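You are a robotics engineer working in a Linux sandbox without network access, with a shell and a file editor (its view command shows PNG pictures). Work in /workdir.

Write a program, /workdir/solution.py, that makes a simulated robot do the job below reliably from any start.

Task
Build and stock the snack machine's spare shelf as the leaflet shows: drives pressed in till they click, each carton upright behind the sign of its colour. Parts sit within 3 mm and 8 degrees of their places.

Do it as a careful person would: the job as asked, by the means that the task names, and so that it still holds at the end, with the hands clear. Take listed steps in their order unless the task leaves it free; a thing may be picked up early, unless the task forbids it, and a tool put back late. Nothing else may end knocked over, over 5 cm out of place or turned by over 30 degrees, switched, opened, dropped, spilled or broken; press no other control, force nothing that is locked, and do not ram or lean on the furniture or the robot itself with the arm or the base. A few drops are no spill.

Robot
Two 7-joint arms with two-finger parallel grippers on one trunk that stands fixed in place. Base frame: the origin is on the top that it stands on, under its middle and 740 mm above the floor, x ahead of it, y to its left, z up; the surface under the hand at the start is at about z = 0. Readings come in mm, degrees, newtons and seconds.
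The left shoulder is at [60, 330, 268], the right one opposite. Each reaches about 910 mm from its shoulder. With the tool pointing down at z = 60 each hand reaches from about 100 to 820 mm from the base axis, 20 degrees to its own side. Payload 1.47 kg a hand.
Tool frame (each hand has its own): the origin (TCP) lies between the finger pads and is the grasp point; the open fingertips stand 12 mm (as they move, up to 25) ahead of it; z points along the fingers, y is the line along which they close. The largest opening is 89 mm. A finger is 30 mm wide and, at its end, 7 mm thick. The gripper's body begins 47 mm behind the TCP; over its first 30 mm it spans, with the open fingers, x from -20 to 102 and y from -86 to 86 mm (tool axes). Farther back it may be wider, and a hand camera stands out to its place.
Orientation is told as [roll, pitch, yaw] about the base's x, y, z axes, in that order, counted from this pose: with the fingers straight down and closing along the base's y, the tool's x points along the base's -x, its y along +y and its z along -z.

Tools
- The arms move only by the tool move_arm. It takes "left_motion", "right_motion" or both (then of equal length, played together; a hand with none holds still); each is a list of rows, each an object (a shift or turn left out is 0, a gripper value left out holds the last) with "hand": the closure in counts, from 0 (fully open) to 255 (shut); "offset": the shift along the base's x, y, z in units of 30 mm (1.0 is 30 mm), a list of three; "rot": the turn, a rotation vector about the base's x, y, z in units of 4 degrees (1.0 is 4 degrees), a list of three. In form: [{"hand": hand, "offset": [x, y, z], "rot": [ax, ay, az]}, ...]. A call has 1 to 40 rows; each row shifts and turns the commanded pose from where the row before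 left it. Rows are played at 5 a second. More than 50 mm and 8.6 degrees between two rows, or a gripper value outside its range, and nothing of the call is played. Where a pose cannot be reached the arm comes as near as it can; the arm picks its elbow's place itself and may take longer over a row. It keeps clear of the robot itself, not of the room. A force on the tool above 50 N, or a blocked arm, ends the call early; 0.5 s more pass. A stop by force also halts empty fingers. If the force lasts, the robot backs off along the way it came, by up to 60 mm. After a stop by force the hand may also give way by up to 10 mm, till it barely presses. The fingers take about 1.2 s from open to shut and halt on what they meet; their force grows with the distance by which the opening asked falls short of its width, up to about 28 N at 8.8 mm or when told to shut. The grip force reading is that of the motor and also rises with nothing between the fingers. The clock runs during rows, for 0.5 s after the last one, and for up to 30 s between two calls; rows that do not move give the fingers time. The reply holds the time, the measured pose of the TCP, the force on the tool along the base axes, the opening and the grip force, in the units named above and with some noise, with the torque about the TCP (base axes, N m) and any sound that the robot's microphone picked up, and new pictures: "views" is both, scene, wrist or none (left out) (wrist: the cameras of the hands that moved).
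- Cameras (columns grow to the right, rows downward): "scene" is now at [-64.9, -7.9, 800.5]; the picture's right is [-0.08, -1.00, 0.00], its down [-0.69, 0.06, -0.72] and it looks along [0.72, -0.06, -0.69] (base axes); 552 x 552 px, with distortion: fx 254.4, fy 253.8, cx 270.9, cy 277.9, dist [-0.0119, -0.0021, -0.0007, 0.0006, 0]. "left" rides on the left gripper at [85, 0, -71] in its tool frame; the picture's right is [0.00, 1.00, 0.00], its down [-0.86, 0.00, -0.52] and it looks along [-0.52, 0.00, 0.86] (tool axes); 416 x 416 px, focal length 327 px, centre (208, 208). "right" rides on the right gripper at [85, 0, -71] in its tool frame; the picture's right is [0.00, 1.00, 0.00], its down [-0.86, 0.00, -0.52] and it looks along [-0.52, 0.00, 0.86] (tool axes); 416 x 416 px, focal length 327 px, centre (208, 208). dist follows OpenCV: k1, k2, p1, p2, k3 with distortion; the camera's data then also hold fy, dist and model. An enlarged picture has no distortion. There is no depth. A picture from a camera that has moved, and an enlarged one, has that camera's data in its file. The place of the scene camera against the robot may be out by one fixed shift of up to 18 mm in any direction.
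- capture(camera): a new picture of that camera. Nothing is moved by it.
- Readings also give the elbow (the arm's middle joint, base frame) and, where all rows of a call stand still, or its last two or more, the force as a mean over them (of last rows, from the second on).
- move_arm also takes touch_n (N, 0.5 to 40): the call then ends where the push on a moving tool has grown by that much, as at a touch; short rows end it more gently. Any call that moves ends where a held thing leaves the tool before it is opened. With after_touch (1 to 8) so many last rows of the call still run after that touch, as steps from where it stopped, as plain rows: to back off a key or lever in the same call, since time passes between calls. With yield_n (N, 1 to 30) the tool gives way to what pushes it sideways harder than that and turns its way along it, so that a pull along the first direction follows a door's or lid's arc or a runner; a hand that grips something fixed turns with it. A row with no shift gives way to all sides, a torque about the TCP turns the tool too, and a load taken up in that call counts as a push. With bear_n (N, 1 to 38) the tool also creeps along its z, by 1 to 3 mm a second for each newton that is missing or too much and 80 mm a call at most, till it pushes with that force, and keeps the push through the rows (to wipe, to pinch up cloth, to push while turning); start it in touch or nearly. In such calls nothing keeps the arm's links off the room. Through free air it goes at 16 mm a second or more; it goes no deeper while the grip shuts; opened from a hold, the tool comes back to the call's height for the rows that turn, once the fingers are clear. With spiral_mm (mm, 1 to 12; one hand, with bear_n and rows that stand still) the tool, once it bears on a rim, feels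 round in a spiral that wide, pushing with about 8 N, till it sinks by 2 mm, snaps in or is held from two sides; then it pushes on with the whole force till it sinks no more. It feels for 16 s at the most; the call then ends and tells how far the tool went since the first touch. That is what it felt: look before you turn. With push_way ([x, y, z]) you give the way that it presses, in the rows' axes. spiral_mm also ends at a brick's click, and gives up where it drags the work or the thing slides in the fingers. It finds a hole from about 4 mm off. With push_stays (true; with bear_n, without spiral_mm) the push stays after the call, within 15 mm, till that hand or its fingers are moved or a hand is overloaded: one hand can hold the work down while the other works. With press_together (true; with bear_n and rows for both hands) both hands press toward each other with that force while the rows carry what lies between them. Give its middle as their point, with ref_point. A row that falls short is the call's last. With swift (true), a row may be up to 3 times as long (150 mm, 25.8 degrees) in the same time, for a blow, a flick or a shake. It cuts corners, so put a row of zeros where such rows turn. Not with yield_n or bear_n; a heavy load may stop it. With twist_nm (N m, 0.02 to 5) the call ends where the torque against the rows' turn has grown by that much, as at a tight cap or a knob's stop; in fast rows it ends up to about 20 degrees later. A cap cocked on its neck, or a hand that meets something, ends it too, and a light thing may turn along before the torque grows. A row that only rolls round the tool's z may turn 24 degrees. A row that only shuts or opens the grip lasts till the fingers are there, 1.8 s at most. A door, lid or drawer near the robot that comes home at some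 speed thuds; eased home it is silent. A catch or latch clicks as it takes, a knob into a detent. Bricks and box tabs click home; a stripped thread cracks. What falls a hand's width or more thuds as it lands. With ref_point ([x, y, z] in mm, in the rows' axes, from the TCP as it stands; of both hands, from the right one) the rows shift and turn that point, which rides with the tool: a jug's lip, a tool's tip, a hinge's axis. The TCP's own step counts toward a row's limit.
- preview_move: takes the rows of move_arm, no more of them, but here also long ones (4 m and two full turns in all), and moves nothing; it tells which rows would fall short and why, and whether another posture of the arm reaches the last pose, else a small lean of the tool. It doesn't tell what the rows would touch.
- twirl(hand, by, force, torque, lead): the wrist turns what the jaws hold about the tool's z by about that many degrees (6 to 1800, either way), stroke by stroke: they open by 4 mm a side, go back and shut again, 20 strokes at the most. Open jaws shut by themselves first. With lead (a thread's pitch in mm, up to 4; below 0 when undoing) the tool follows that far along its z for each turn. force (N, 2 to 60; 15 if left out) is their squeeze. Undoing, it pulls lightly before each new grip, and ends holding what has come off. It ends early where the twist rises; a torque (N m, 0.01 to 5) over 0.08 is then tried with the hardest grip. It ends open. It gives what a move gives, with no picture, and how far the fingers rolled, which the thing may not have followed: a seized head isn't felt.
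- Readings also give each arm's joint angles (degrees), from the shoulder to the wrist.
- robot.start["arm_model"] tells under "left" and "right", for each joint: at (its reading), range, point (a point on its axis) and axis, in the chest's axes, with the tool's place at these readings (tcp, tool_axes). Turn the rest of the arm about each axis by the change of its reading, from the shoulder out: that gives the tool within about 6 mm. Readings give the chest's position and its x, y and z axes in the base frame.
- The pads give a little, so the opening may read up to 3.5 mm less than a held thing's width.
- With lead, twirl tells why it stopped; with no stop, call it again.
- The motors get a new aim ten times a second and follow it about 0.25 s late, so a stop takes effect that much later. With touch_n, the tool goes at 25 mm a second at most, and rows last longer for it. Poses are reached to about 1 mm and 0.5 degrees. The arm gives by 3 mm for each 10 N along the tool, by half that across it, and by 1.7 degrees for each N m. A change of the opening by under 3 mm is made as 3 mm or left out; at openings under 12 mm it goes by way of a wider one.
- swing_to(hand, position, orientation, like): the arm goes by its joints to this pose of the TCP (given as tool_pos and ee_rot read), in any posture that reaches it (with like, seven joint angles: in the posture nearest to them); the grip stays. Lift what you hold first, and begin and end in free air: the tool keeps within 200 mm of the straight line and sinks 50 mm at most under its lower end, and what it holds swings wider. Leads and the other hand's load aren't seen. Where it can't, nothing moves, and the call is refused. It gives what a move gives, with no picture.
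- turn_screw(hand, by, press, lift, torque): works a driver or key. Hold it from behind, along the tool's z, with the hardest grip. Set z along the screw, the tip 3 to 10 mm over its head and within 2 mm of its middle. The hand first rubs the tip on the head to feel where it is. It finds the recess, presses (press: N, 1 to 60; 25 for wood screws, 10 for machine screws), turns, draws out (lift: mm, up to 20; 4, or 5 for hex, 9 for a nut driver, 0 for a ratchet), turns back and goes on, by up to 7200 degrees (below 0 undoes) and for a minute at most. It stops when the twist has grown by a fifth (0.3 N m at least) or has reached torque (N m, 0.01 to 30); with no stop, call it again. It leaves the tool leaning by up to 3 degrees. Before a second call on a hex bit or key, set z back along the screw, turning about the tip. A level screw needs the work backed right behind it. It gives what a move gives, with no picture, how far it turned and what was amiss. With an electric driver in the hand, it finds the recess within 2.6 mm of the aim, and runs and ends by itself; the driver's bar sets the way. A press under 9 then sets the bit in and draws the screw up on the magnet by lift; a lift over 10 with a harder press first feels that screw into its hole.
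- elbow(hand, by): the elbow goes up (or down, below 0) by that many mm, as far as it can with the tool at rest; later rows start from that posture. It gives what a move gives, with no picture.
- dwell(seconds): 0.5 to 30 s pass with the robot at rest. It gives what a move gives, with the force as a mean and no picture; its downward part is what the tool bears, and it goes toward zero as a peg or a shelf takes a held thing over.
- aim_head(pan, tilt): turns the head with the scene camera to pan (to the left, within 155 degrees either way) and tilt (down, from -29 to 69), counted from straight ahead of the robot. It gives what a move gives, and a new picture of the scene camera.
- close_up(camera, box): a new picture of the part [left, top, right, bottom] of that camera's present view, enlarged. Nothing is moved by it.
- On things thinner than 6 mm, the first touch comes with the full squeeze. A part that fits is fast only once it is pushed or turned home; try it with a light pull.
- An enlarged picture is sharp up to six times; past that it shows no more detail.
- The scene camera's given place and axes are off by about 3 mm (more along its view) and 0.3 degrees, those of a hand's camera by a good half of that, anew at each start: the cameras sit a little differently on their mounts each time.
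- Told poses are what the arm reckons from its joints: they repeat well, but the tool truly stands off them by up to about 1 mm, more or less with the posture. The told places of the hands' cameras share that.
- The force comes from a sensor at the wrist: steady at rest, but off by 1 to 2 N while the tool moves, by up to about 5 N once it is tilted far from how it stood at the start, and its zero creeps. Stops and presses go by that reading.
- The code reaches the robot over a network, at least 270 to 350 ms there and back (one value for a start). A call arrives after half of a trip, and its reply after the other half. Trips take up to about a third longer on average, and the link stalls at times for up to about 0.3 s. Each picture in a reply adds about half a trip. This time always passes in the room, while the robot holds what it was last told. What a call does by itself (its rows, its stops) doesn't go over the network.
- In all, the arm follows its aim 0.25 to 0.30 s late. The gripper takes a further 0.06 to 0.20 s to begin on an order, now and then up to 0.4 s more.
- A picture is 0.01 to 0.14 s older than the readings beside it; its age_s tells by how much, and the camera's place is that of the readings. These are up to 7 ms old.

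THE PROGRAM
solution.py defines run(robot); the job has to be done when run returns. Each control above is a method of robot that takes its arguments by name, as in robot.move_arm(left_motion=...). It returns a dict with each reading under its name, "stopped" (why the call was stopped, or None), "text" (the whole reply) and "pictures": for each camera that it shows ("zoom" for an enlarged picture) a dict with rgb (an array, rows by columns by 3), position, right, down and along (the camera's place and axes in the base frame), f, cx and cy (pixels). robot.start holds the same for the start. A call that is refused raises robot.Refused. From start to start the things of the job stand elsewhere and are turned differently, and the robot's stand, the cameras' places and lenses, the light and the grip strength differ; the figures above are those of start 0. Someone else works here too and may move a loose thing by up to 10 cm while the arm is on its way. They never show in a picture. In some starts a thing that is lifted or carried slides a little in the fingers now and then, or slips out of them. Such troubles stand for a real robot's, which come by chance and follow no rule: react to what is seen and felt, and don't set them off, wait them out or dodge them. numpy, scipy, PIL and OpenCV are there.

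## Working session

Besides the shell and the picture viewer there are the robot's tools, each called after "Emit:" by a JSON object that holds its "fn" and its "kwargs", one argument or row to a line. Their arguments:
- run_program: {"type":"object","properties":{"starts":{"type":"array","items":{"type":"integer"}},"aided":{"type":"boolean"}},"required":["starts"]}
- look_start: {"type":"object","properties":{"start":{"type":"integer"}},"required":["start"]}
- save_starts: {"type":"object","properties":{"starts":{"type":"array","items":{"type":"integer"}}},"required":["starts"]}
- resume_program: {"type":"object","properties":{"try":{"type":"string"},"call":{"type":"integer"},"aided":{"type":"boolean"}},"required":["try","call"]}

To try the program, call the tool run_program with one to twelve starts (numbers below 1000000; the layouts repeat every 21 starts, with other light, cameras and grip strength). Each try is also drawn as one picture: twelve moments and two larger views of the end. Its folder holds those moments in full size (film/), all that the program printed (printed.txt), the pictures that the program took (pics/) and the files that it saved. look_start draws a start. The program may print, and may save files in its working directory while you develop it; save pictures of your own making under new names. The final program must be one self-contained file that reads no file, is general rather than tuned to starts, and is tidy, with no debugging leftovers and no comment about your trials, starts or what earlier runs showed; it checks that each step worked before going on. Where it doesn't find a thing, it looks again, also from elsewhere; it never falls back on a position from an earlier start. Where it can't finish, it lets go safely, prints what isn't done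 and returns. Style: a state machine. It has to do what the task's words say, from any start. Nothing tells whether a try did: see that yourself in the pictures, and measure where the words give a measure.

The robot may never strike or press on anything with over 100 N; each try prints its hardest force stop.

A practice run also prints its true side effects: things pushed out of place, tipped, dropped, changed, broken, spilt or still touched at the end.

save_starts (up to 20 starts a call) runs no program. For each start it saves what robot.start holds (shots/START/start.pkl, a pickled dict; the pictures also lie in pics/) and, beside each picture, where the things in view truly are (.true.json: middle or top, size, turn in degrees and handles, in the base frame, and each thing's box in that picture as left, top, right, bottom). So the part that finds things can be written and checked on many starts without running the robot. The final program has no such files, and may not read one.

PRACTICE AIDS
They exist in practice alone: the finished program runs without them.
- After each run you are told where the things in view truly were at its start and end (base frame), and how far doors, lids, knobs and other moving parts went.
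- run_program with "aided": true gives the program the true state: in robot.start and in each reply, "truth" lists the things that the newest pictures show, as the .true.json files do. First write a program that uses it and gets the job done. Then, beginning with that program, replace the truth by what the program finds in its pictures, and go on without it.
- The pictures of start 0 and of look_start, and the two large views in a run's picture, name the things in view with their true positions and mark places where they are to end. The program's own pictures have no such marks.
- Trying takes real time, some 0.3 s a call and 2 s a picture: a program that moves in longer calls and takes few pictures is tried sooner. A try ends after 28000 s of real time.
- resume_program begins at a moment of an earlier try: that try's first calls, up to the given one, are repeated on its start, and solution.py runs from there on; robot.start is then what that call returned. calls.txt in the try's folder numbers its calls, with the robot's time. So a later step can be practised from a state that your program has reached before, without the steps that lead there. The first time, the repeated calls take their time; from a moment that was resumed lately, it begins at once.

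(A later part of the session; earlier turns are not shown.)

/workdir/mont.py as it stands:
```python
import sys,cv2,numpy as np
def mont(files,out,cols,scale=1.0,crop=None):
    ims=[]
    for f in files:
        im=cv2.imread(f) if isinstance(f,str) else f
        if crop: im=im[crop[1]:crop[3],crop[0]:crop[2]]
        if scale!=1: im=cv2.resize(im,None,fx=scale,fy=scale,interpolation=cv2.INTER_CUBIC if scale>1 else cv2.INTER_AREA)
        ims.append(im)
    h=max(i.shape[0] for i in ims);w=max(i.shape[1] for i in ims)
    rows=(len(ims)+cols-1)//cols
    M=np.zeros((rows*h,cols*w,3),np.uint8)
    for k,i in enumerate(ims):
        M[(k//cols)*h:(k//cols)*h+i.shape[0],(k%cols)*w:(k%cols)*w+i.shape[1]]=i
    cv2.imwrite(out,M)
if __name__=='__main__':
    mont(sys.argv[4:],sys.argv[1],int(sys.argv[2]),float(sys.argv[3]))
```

View /workdir/v/l.png

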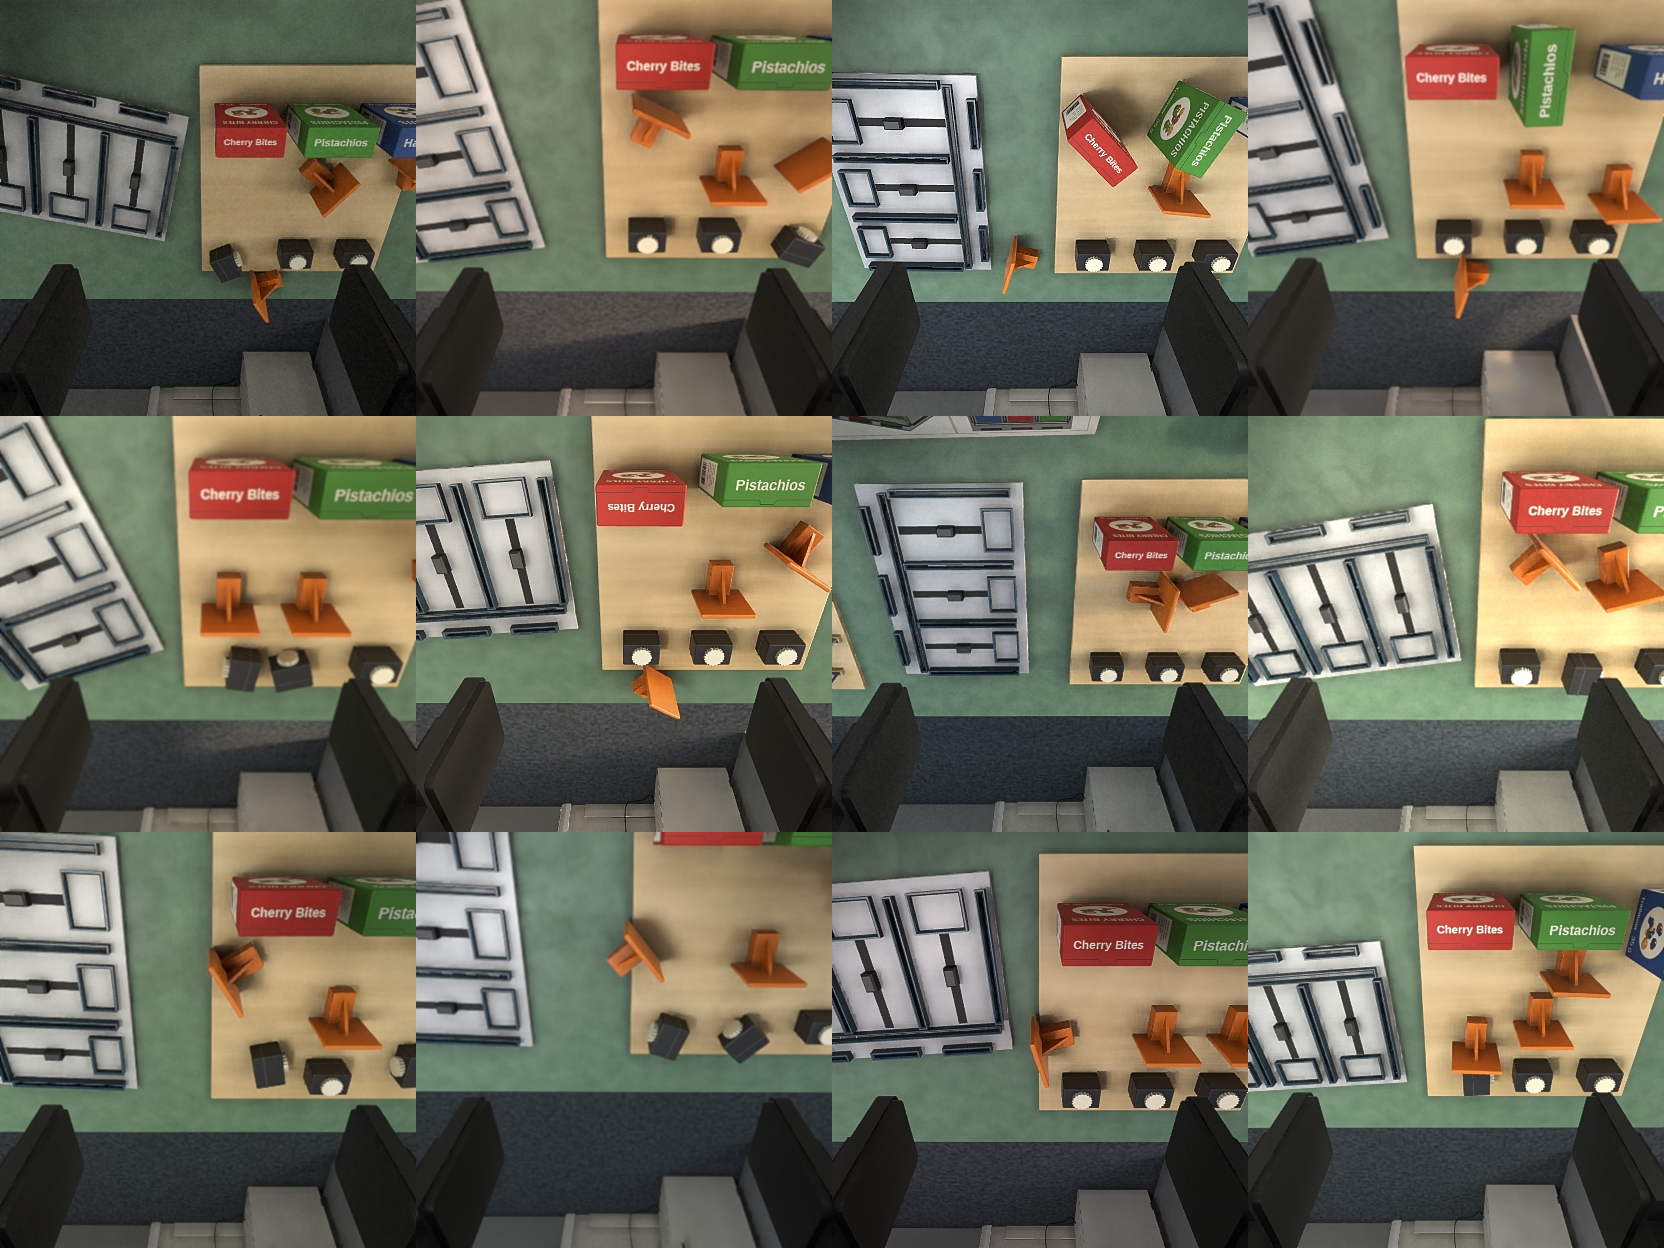

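View /workdir/v/s.png

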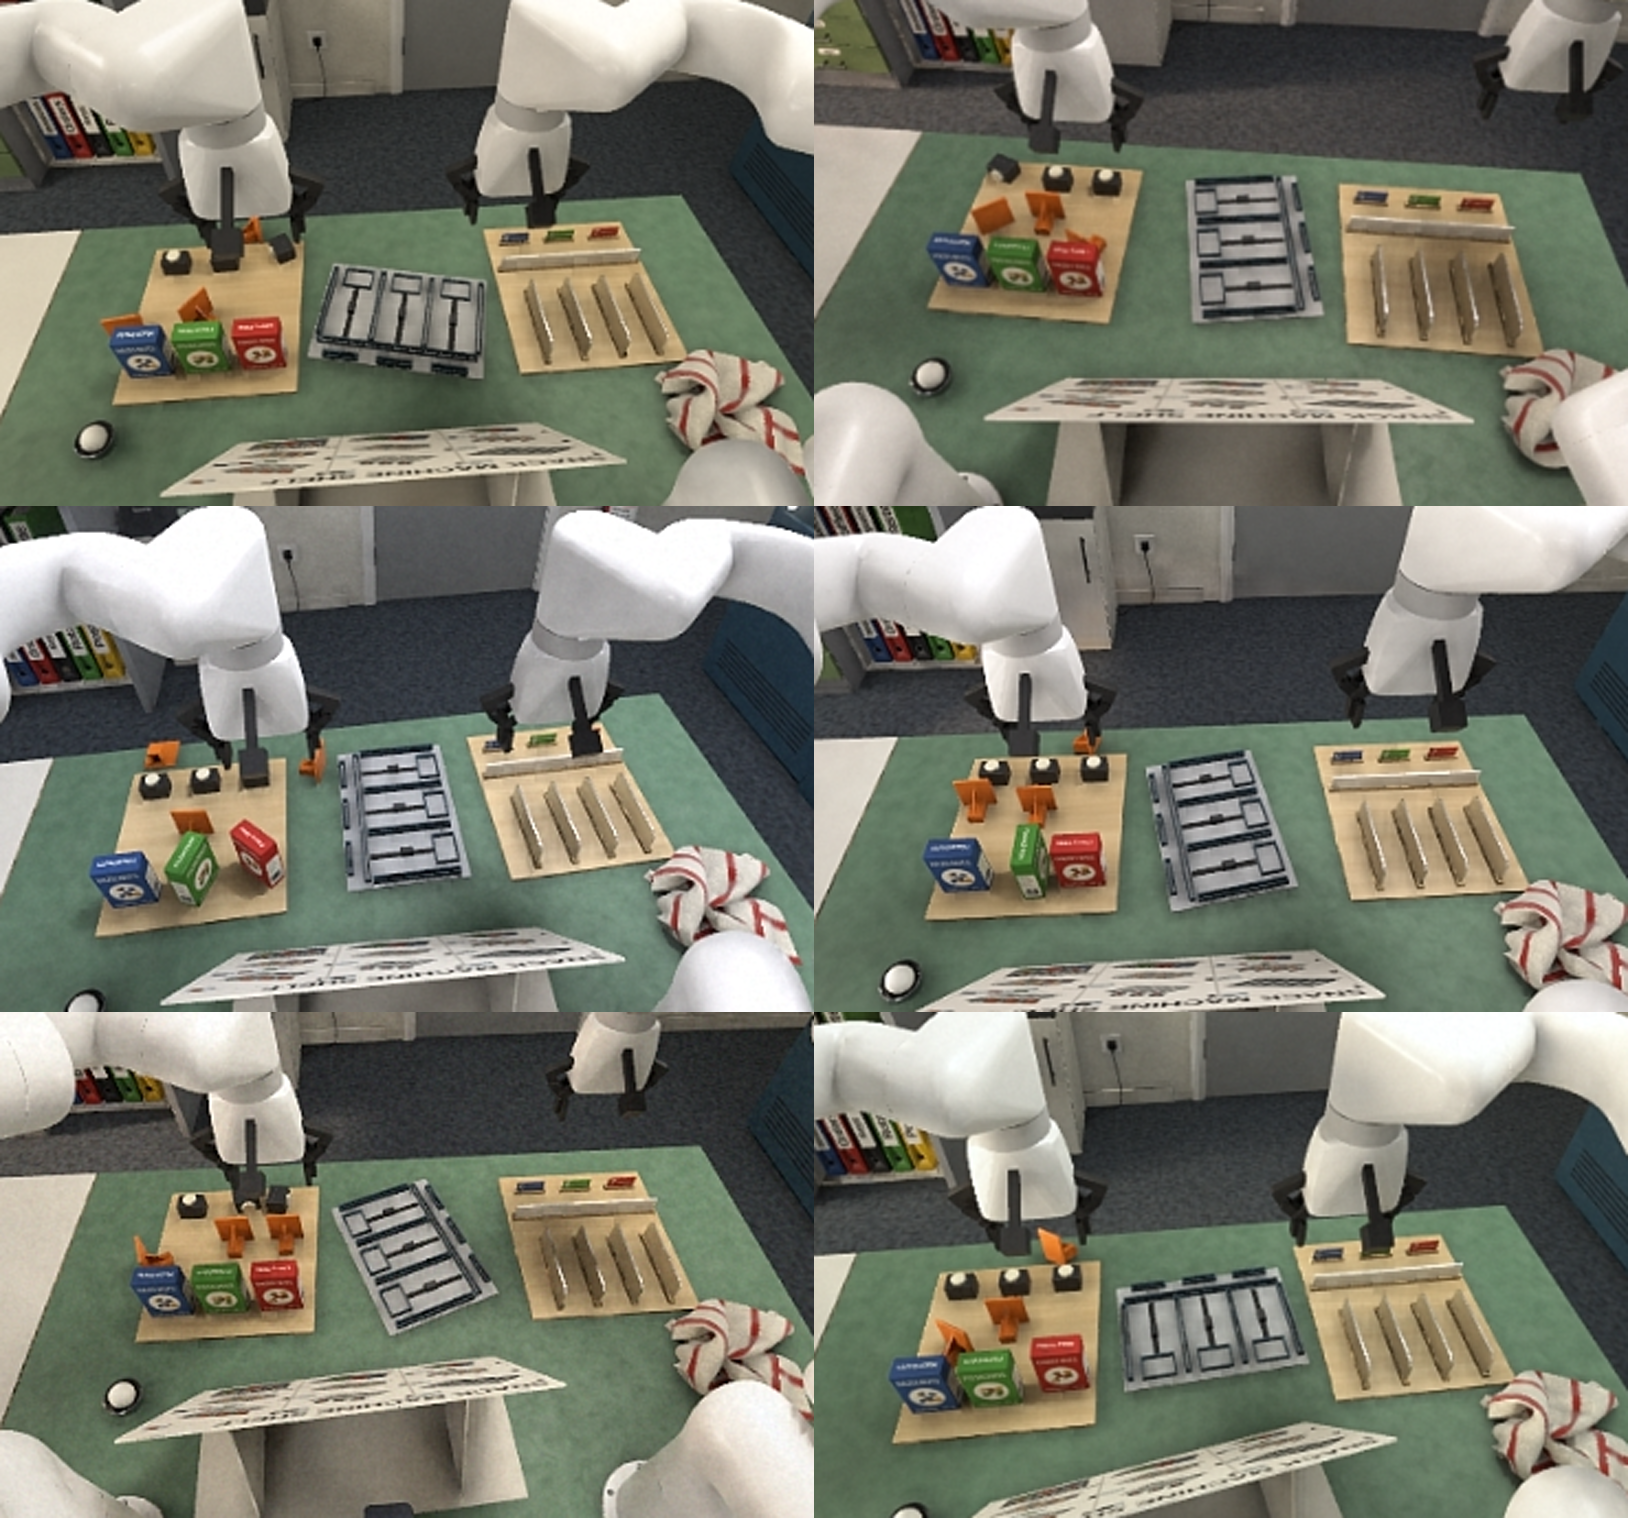

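```bash
cd /workdir; cat > base.py <<'E'
import numpy as np, cv2, math, json, pickle
from scipy.spatial.transform import Rotation as Rot
R0=np.diag([-1.,1.,-1.])
def rpy(r,p,y): return Rot.from_euler('xyz',[r,p,y],degrees=True).as_matrix()@R0
def to_rpy(R): return Rot.from_matrix(R@R0).as_euler('xyz',degrees=True)
class Bot:
    def __init__(s,robot):
        s.r=robot; s.last=robot.start; s.n=0
    def pose(s,h):
        return np.array(s.last[h+'_tool_pos'],float), rpy(*s.last[h+'_ee_rot'])
    def call(s,name,**k):
        o=getattr(s.r,name)(**k)
        if 'left_tool_pos' in o: s.last=o
        if o.get('stopped'): print('STOPPED',name,o['stopped'])
        return o
    def rows(s,p0,R0_,p1,R1,step=40,ang=8,hand=None):
        rv=Rot.from_matrix(R1@R0_.T).as_rotvec(degrees=True); d=np.array(p1,float)-p0
        n=max(1,int(math.ceil(max(np.linalg.norm(d)/step,np.linalg.norm(rv)/ang))))
        row={'offset':list(map(float,d/n/30)),'rot':list(map(float,rv/n/4))}
        if hand is not None: row['hand']=hand
        return [dict(row) for _ in range(n)]
    def go(s,h,p,R=None,step=40,ang=8,hand=None,**k):
        p0,Ra=s.pose(h)
        if R is None: R=Ra
        rows=s.rows(p0,Ra,p,R,step,ang,hand)
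        while rows:
            o=s.call('move_arm',**{h+'_motion':rows[:40]},**k); rows=rows[40:]
            if o.get('stopped'): break
        return o
    def save(s,name,pic):
        cv2.imwrite(name+'.png',pic['rgb'][:,:,::-1]); pickle.dump(pic,open(name+'.pkl','wb'))
E
cat > mk.sh <<'E'
#!/bin/bash
cat base.py $1 > solution.py
E
chmod +x mk.sh
cat > e1.py <<'E'
def run(robot):
    b=Bot(robot)
    print(robot.start.get('truth'))
    o=b.call('aim_head',pan=0,tilt=65); print(o['text'])
    o=b.call('close_up',camera='scene',box=[140,200,410,380]); print(o['text'], o.keys(), {k:v for k,v in o['pictures']['zoom'].items() if k!='rgb'}, o['pictures']['zoom']['rgb'].shape)
    b.go('right',[420,-400,330])
    p,R=b.pose('left')
    for yaw in (170,-170):
        rows=b.rows(p,R,[450,60,300],rpy(0,0,yaw))
        print(robot.preview_move(left_motion=rows)['text'])
    o=b.call('swing_to',hand='left',position=[450,0,280],orientation=[0,-20,180]); print(o['text'])
    o=b.call('capture',camera='left'); print(o['text'])
    o=b.call('capture',camera='scene')
E
./mk.sh e1.py
```

```text
(no output)
```

Emit:
{"fn": "run_program", "kwargs": {
  "starts": [0],
  "aided": true
}}

```text
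start 0: the program ran to its end; ended at 11 s after 8 calls; force stops 0; side effects: none; picture: runs/003_start0/film.png
truly, at the start (base frame, mm): snack shelf deck middle [459.0, -68.0, 10.0], turned -103.0 degrees; lane divider middle [420.0, -465.0, 32.0], turned 90.0 degrees; lane divider middle [420.0, -405.0, 32.0], turned 90.0 degrees; lane divider middle [420.0, -345.0, 32.0], turned 90.0 degrees; lane divider middle [420.0, -285.0, 32.0], turned 90.0 degrees; front guard middle [540.0, -375.0, 25.0], turned 90.0 degrees; blue lane sign middle [600.0, -290.0, 22.0], turned 90.0 degrees; red lane sign middle [600.0, -460.0, 22.0], turned 90.0 degrees; green lane sign middle [600.0, -375.0, 22.0], turned 90.0 degrees; orange snack pusher middle [658.0, 204.0, 36.0], turned 26.0 degrees; blue snack carton middle [395.0, 320.0, 56.0], turned 90.0 degrees; orange snack pusher middle [467.0, 249.0, 39.0], turned 143.0 degrees; red snack carton middle [395.0, 150.0, 56.0], turned 90.0 degrees; orange snack pusher middle [466.0, 368.0, 39.0], turned -83.0 degrees; green snack carton middle [395.0, 235.0, 56.0], turned 90.0 degrees; lane drive middle [609.0, 138.0, 23.0], turned -154.0 degrees
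truly, at the end (base frame, mm): snack shelf deck middle [459.0, -68.0, 10.0], turned -103.0 degrees; lane divider middle [420.0, -465.0, 32.0], turned 90.0 degrees; lane divider middle [420.0, -405.0, 32.0], turned 90.0 degrees; lane divider middle [420.0, -345.0, 32.0], turned 90.0 degrees; lane divider middle [420.0, -285.0, 32.0], turned 90.0 degrees; front guard middle [540.0, -375.0, 25.0], turned 90.0 degrees; blue lane sign middle [600.0, -290.0, 22.0], turned 90.0 degrees; red lane sign middle [600.0, -460.0, 22.0], turned 90.0 degrees; green lane sign middle [600.0, -375.0, 22.0], turned 90.0 degrees; orange snack pusher middle [658.0, 204.0, 36.0], turned 26.0 degrees; blue snack carton middle [395.0, 320.0, 56.0], turned 90.0 degrees; orange snack pusher middle [467.0, 249.0, 39.0], turned 143.0 degrees; red snack carton middle [395.0, 150.0, 56.0], turned 90.0 degrees; orange snack pusher middle [466.0, 368.0, 39.0], turned -83.0 degrees; green snack carton middle [395.0, 235.0, 56.0], turned 90.0 degrees; lane drive middle [609.0, 138.0, 23.0], turned -154.0 degrees
.0]}, {'name': 'orange snack pusher', 'centre': [466.0, 368.0, 39.0], 'size': [56.0, 40.0, 62.0], 'yaw': -83.0, 'tilt': 0, 'foot_top_z': [8.0, 70.0]}, {'name': 'green snack carton', 'centre': [395.0, 235.0, 56.0], 'size': [66.0, 30.0, 95.0], 'yaw': 90.0, 'tilt': 0, 'foot_top_z': [8.0, 103.0]}, {'name': 'lane drive', 'centre': [609.0, 138.0, 23.0], 'size': [44.0, 30.0, 39.0], 'yaw': -154.0, 'tilt': 90, 'foot_top_z': [8.0, 38.0]}]
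time: 1.5
left_tool_pos: [375.5, 111.1, 324.7]
left_ee_rot: [0.0, 0.0, 0.0]
left_force: [-0.1, -0.1, -0.1]
left_wrist_torque: [0.01, -0.01, 0.0]
left_gripper_width: 88.8
left_grasp_force: 0.0
left_joint angles: [60.7, -20.1, -21.7, 119.6, -7.4, 79.2, -138.3]
left_elbow: [50.2, 387.0, 559.8]
right_tool_pos: [417.3, -199.7, 292.4]
right_ee_rot: [0.0, 0.0, 0.0]
right_force: [0.0, 0.0, -0.1]
right_wrist_torque: [0.0, 0.0, 0.0]
right_gripper_width: 88.8
right_grasp_force: 0.1
right_joint angles: [80.1, -31.4, -48.1, 124.4, -23.3, 78.7, -138.7]
right_elbow: [77.1, -457.9, 536.0]
chest position: [0.1, 0.2, 268.1]
chest axes: [[1.0, 0.0, 0.0], [0.0, 1.0, 0.0], [0.0, 0.0, 1.0]]
head pan, tilt: [-0.1, 65.1]
2.03 times; it has an f, cx and cy of its own dict_keys(['stopped', 'text', '2.03 times; it has an f, cx and cy of its own', 'truth', 'pictures']) {'position': array([-91.8,  -0. , 769.6]), 'right': array([-0.001, -1.   ,  0.   ]), 'down': array([-9.069e-01,  9.000e-04, -4.213e-01]), 'along': array([ 4.213e-01, -4.000e-04, -9.069e-01]), 'f': 516.9, 'cx': 267.9, 'cy': 250.8, 'age_s': 0.057} (552, 552, 3)
every row is in reach
left hand would fall short: row 12, 13, 14, 15, 16, 17, 18, 19, 20, 21, 22 (row 12: joint 1, 7 at its end (1 is at the shoulder); short by 2.0 mm and 3.0 degrees; another posture of the arm reaches the last pose)
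time: 10.0
left_tool_pos: [449.7, 0.3, 279.9]
left_ee_rot: [0.2, -20.0, -179.9]
left_force: [-0.1, -0.2, 0.2]
left_wrist_torque: [0.04, -0.02, -0.02]
left_gripper_width: 88.8
left_grasp_force: 0.0
left_joint angles: [47.5, 21.5, -16.7, 80.2, 16.5, 96.4, 30.5]
left_elbow: [175.0, 227.1, 522.0]
right_tool_pos: [419.8, -399.7, 330.2]
right_ee_rot: [0.0, 0.0, 0.0]
right_force: [0.3, 0.1, -0.2]
right_wrist_torque: [-0.02, 0.04, 0.0]
right_gripper_width: 88.8
right_grasp_force: 0.0
right_joint angles: [65.7, -46.0, -51.5, 119.2, -34.3, 93.0, -157.4]
right_elbow: [20.1, -518.0, 495.0]
chest position: [0.1, 0.2, 268.1]
chest axes: [[1.0, 0.0, 0.0], [0.0, 1.0, 0.0], [0.0, 0.0, 1.0]]
head pan, tilt: [-0.1, 65.1]
taken
```

```bash
cd /workdir; ls -R runs/003_start0; cat runs/003_start0/calls.txt; cd runs/003_start0/pics; python3 ../../../mont.py ../../../v/a.png 2 1.5 $(ls *.png | tail -4)
```

```text
runs/003_start0:
calls.txt
film
film.png
pics
printed.txt
solution.py

runs/003_start0/film:
00_0s.png
01_0s.png
02_2s.png
03_2s.png
04_2s.png
05_10s.png
06_10s.png
07_11s.png
08_11s.png
09_11s.png
10_11s.png
11_11s.png

runs/003_start0/pics:
000_left.json
000_left.png
000_right.json
000_right.png
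000_scene.json
000_scene.png
001_scene.json
001_scene.png
002_zoom.json
002_zoom.png
008_left.json
008_left.png
009_scene.json
009_scene.png
1 1.5 s aim_head
2 2.0 s close_up
3 5.0 s move_arm
4 5.3 s preview_move
5 5.6 s preview_move
6 10.0 s swing_to
7 10.3 s capture
8 11.0 s capture
```

View /workdir/v/a.png

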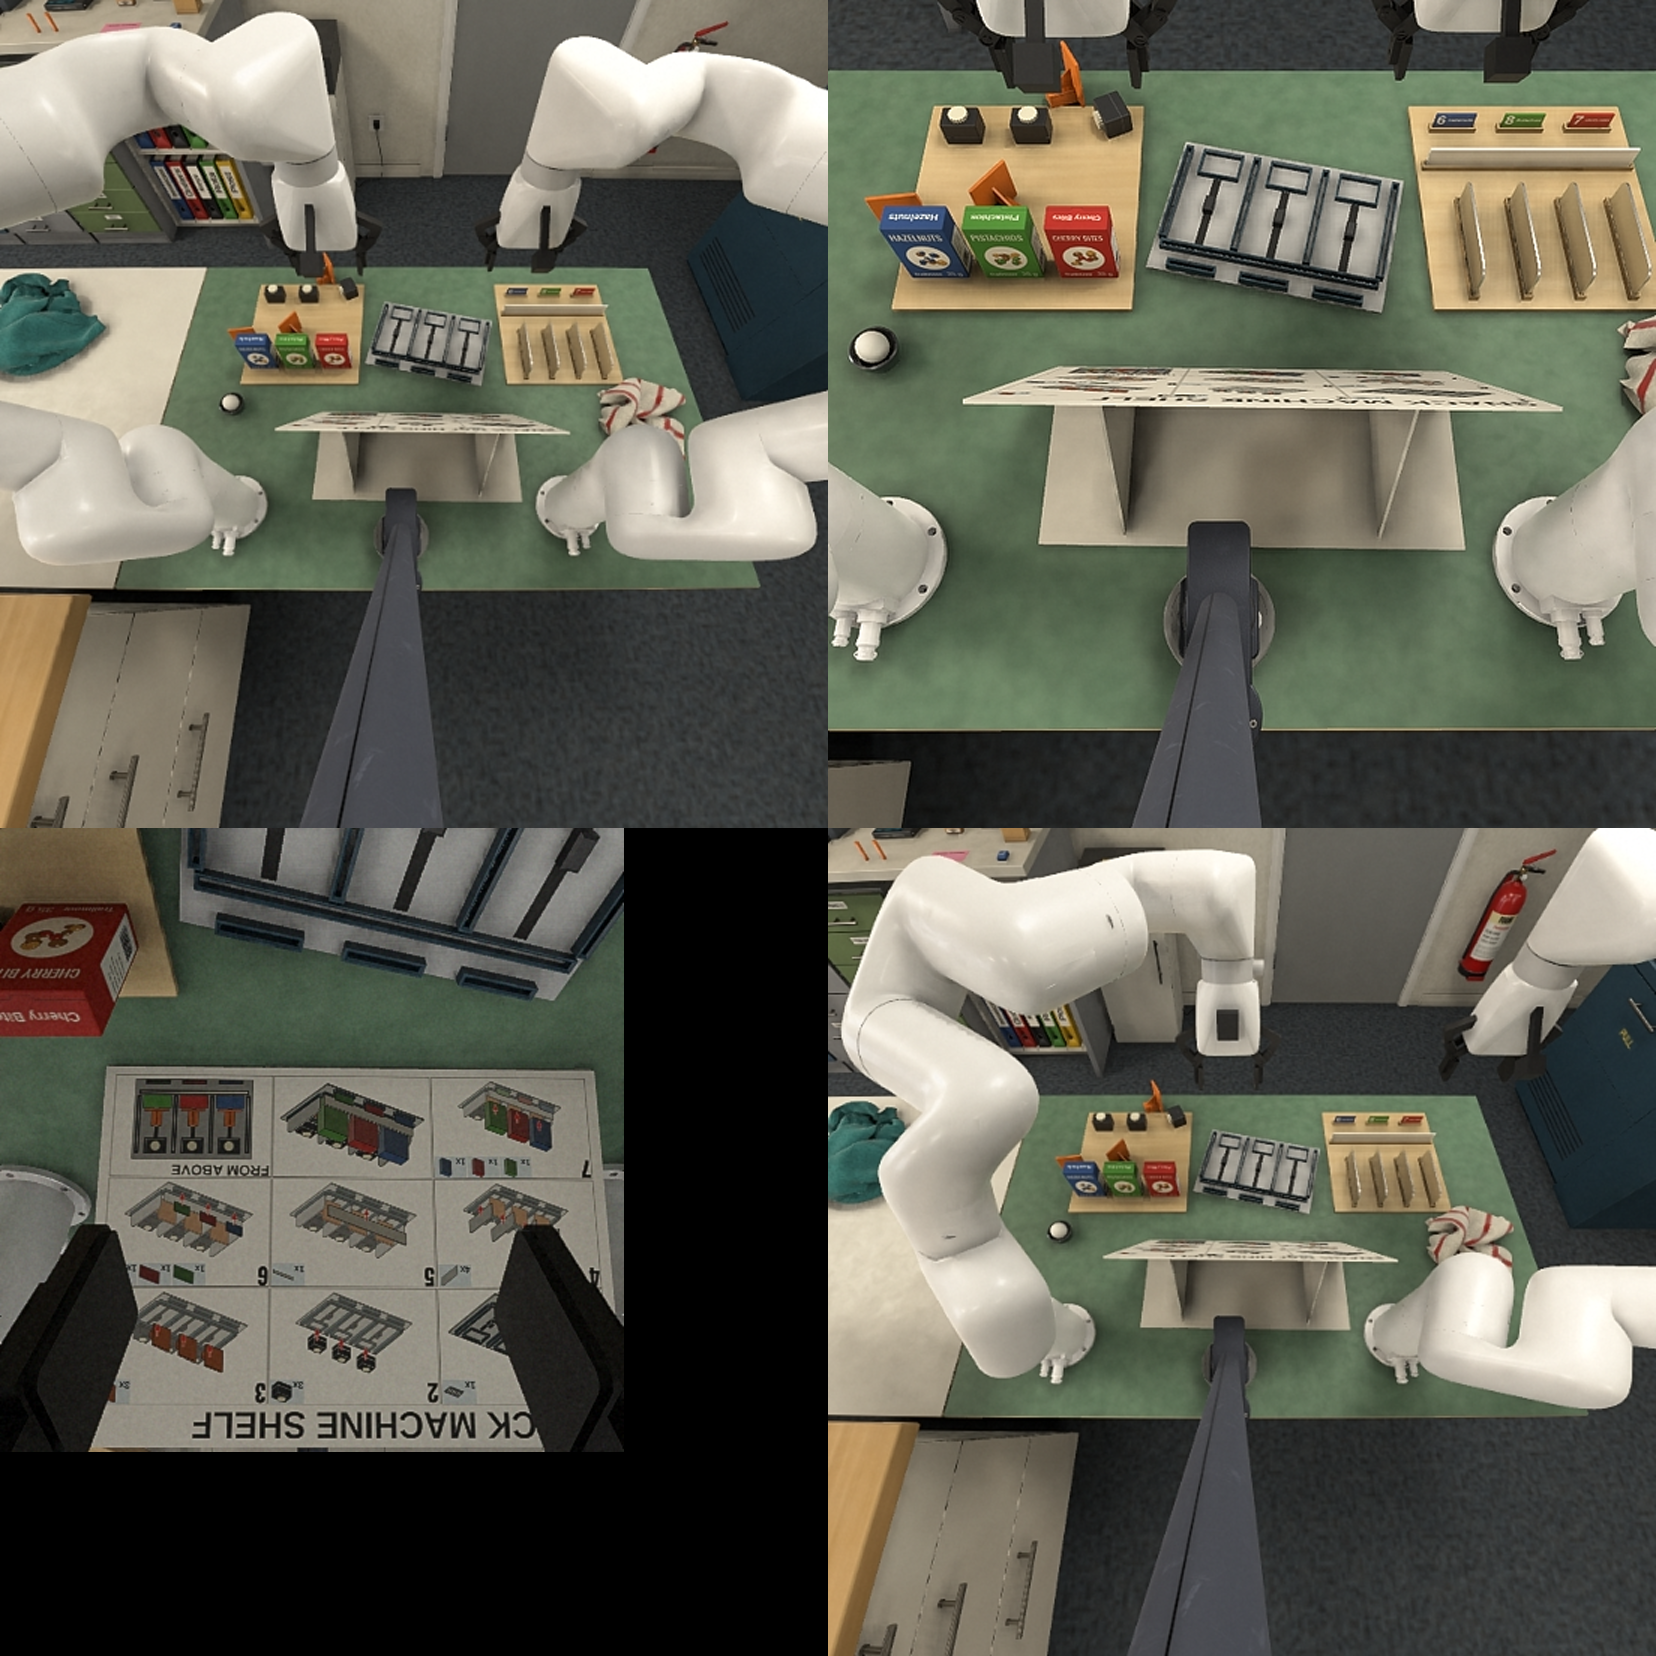

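```bash
cd /workdir; cat >> base.py <<'E'
def proj(pic,P):
    d=np.asarray(P,float)-pic['position']
    z=d@pic['along']
    return np.stack([pic['cx']+pic['f']*(d@pic['right'])/z,pic['cy']+pic['f']*(d@pic['down'])/z],-1)
def zoom_at(b,cam,pic,P,half,name):
    u,v=proj(pic,P); W=pic['rgb'].shape[1]
    u=min(max(u,half),W-half); v=min(max(v,half),W-half)
    o=b.call('close_up',camera=cam,box=[int(u-half),int(v-half),int(u+half),int(v+half)])
    b.save(name,o['pictures']['zoom']); return o['pictures']['zoom']
E
cat > e1.py <<'E'
def run(robot):
    b=Bot(robot)
    b.go('right',[420,-400,330])
    o=b.call('swing_to',hand='left',position=[470,0,290],orientation=[0,-42,180]); print(o['text'])
    o=b.call('capture',camera='left'); b.save('leaf',o['pictures']['left'])
    for i in range(3):
        for j in range(3):
            o=b.call('close_up',camera='left',box=[50+i*100,50+j*80,50+i*100+120,50+j*80+120]); b.save(f'leaf{i}{j}',o['pictures']['zoom'])
    o=b.call('swing_to',hand='left',position=[450,-70,200],orientation=[0,20,0]); print(o['text'])
    pic=b.call('capture',camera='left')['pictures']['left']; b.save('deck',pic)
    zoom_at(b,'left',pic,[459,-68,10],100,'deckz')
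    zoom_at(b,'left',pic,[510,-80,10],40,'deckz1')
    zoom_at(b,'left',pic,[450,-66,10],40,'deckz2')
    zoom_at(b,'left',pic,[385,-50,10],40,'deckz3')
    b.go('left',[540,230,200],rpy(0,0,0))
    pic=b.call('capture',camera='left')['pictures']['left']; b.save('tray',pic)
    zoom_at(b,'left',pic,[609,138,23],40,'drive1')
    zoom_at(b,'left',pic,[590,235,28],40,'drive2')
    zoom_at(b,'left',pic,[658,204,36],50,'push1')
    zoom_at(b,'left',pic,[467,249,39],60,'push2')
    b.go('right',[500,-375,200],rpy(0,0,0))
    pic=b.call('capture',camera='right')['pictures']['right']; b.save('rtray',pic)
    zoom_at(b,'right',pic,[600,-375,22],40,'sign')
    zoom_at(b,'right',pic,[540,-270,22],40,'guard')
    b.go('right',[420,-375,200],rpy(0,0,60))
    pic=b.call('capture',camera='right')['pictures']['right']; b.save('rtray2',pic)
    zoom_at(b,'right',pic,[420,-285,32],80,'div')
E
./mk.sh e1.py
```

```text
(no output)
```

Emit:
{"fn": "run_program", "kwargs": {
  "starts": [0]
}}

```text
start 0: the program ran to its end; ended at 31 s after 31 calls; force stops 0; side effects: none; picture: runs/004_start0/film.png
truly, at the start (base frame, mm): snack shelf deck middle [459.0, -68.0, 10.0], turned -103.0 degrees; lane divider middle [420.0, -465.0, 32.0], turned 90.0 degrees; lane divider middle [420.0, -405.0, 32.0], turned 90.0 degrees; lane divider middle [420.0, -345.0, 32.0], turned 90.0 degrees; lane divider middle [420.0, -285.0, 32.0], turned 90.0 degrees; front guard middle [540.0, -375.0, 25.0], turned 90.0 degrees; blue lane sign middle [600.0, -290.0, 22.0], turned 90.0 degrees; red lane sign middle [600.0, -460.0, 22.0], turned 90.0 degrees; green lane sign middle [600.0, -375.0, 22.0], turned 90.0 degrees; orange snack pusher middle [658.0, 204.0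, 36.0], turned 26.0 degrees; blue snack carton middle [395.0, 320.0, 56.0], turned 90.0 degrees; orange snack pusher middle [467.0, 249.0, 39.0], turned 143.0 degrees; red snack carton middle [395.0, 150.0, 56.0], turned 90.0 degrees; orange snack pusher middle [466.0, 368.0, 39.0], turned -83.0 degrees; green snack carton middle [395.0, 235.0, 56.0], turned 90.0 degrees; lane drive middle [609.0, 138.0, 23.0], turned -154.0 degrees
truly, at the end (base frame, mm): snack shelf deck middle [459.0, -68.0, 10.0], turned -103.0 degrees; lane divider middle [420.0, -465.0, 32.0], turned 90.0 degrees; lane divider middle [420.0, -405.0, 32.0], turned 90.0 degrees; lane divider middle [420.0, -345.0, 32.0], turned 90.0 degrees; lane divider middle [420.0, -285.0, 32.0], turned 90.0 degrees; front guard middle [540.0, -375.0, 25.0], turned 90.0 degrees; blue lane sign middle [600.0, -290.0, 22.0], turned 90.0 degrees; red lane sign middle [600.0, -460.0, 22.0], turned 90.0 degrees; green lane sign middle [600.0, -375.0, 22.0], turned 90.0 degrees; orange snack pusher middle [658.0, 204.0, 36.0], turned 26.0 degrees; blue snack carton middle [395.0, 320.0, 56.0], turned 90.0 degrees; orange snack pusher middle [467.0, 249.0, 39.0], turned 143.0 degrees; red snack carton middle [395.0, 150.0, 56.0], turned 90.0 degrees; orange snack pusher middle [466.0, 368.0, 39.0], turned -83.0 degrees; green snack carton middle [395.0, 235.0, 56.0], turned 90.0 degrees; lane drive middle [609.0, 138.0, 23.0], turned -154.0 degrees
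time: 6.7
left_tool_pos: [470.0, 0.2, 290.1]
left_ee_rot: [0.3, -42.0, 179.7]
left_force: [-0.2, -0.1, 0.2]
left_wrist_torque: [0.02, -0.05, -0.01]
left_gripper_width: 88.8
left_grasp_force: 0.0
left_joint angles: [21.4, 58.6, 28.9, 24.4, 5.1, 132.6, 46.8]
left_elbow: [306.0, 207.0, 381.9]
right_tool_pos: [420.4, -400.3, 330.3]
right_ee_rot: [0.0, 0.0, 0.0]
right_force: [0.0, -0.3, -0.1]
right_wrist_torque: [0.05, 0.0, 0.0]
right_gripper_width: 88.8
right_grasp_force: 0.1
right_joint angles: [65.8, -45.9, -51.6, 119.0, -34.3, 93.0, -157.5]
right_elbow: [20.9, -518.1, 495.1]
chest position: [0.1, 0.2, 268.1]
chest axes: [[1.0, 0.0, 0.0], [0.0, 1.0, 0.0], [0.0, 0.0, 1.0]]
head pan, tilt: [-4.8, 43.7]
time: 16.3
left_tool_pos: [449.8, -69.9, 200.7]
left_ee_rot: [0.0, 19.8, 0.2]
left_force: [0.0, -0.1, 0.2]
left_wrist_torque: [0.01, -0.01, 0.0]
left_gripper_width: 88.8
left_grasp_force: 0.0
left_joint angles: [6.3, 41.3, 51.1, 77.5, -15.2, 86.9, -124.5]
left_elbow: [272.1, 266.0, 466.1]
right_tool_pos: [420.3, -400.4, 330.3]
right_ee_rot: [0.0, 0.0, 0.0]
right_force: [0.1, -0.1, -0.1]
right_wrist_torque: [0.02, 0.01, 0.0]
right_gripper_width: 88.8
right_grasp_force: 0.1
right_joint angles: [65.8, -45.9, -51.6, 119.0, -34.3, 93.0, -157.5]
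right_elbow: [20.1, -517.9, 495.3]
chest position: [0.1, 0.2, 268.1]
chest axes: [[1.0, 0.0, 0.0], [0.0, 1.0, 0.0], [0.0, 0.0, 1.0]]
head pan, tilt: [-4.8, 43.7]
```

```bash
cd /workdir; ls runs/004_start0; python3 -c "
from mont import *
d='runs/004_start0/'
import glob
ims=[cv2.rotate(cv2.imread(d+f'leaf{i}{j}.png'),cv2.ROTATE_180) for j in (2,1,0) for i in (2,1,0)]
mont(ims,'v/a.png',3,1.2)
mont([d+n+'.png' for n in 'leaf deck deckz deckz1 deckz2 deckz3 tray drive1 drive2 push1 push2 rtray sign guard rtray2 div'.split()],'v/b.png',4)
"
```

```text
calls.txt
deck.pkl
deck.png
deckz.pkl
deckz.png
deckz1.pkl
deckz1.png
deckz2.pkl
deckz2.png
deckz3.pkl
deckz3.png
div.pkl
div.png
drive1.pkl
drive1.png
drive2.pkl
drive2.png
film
film.png
guard.pkl
guard.png
leaf.pkl
leaf.png
leaf00.pkl
leaf00.png
leaf01.pkl
leaf01.png
leaf02.pkl
leaf02.png
leaf10.pkl
leaf10.png
leaf11.pkl
leaf11.png
leaf12.pkl
leaf12.png
leaf20.pkl
leaf20.png
leaf21.pkl
leaf21.png
leaf22.pkl
leaf22.png
pics
printed.txt
push1.pkl
push1.png
push2.pkl
push2.png
rtray.pkl
rtray.png
rtray2.pkl
rtray2.png
sign.pkl
sign.png
solution.py
tray.pkl
tray.png
```

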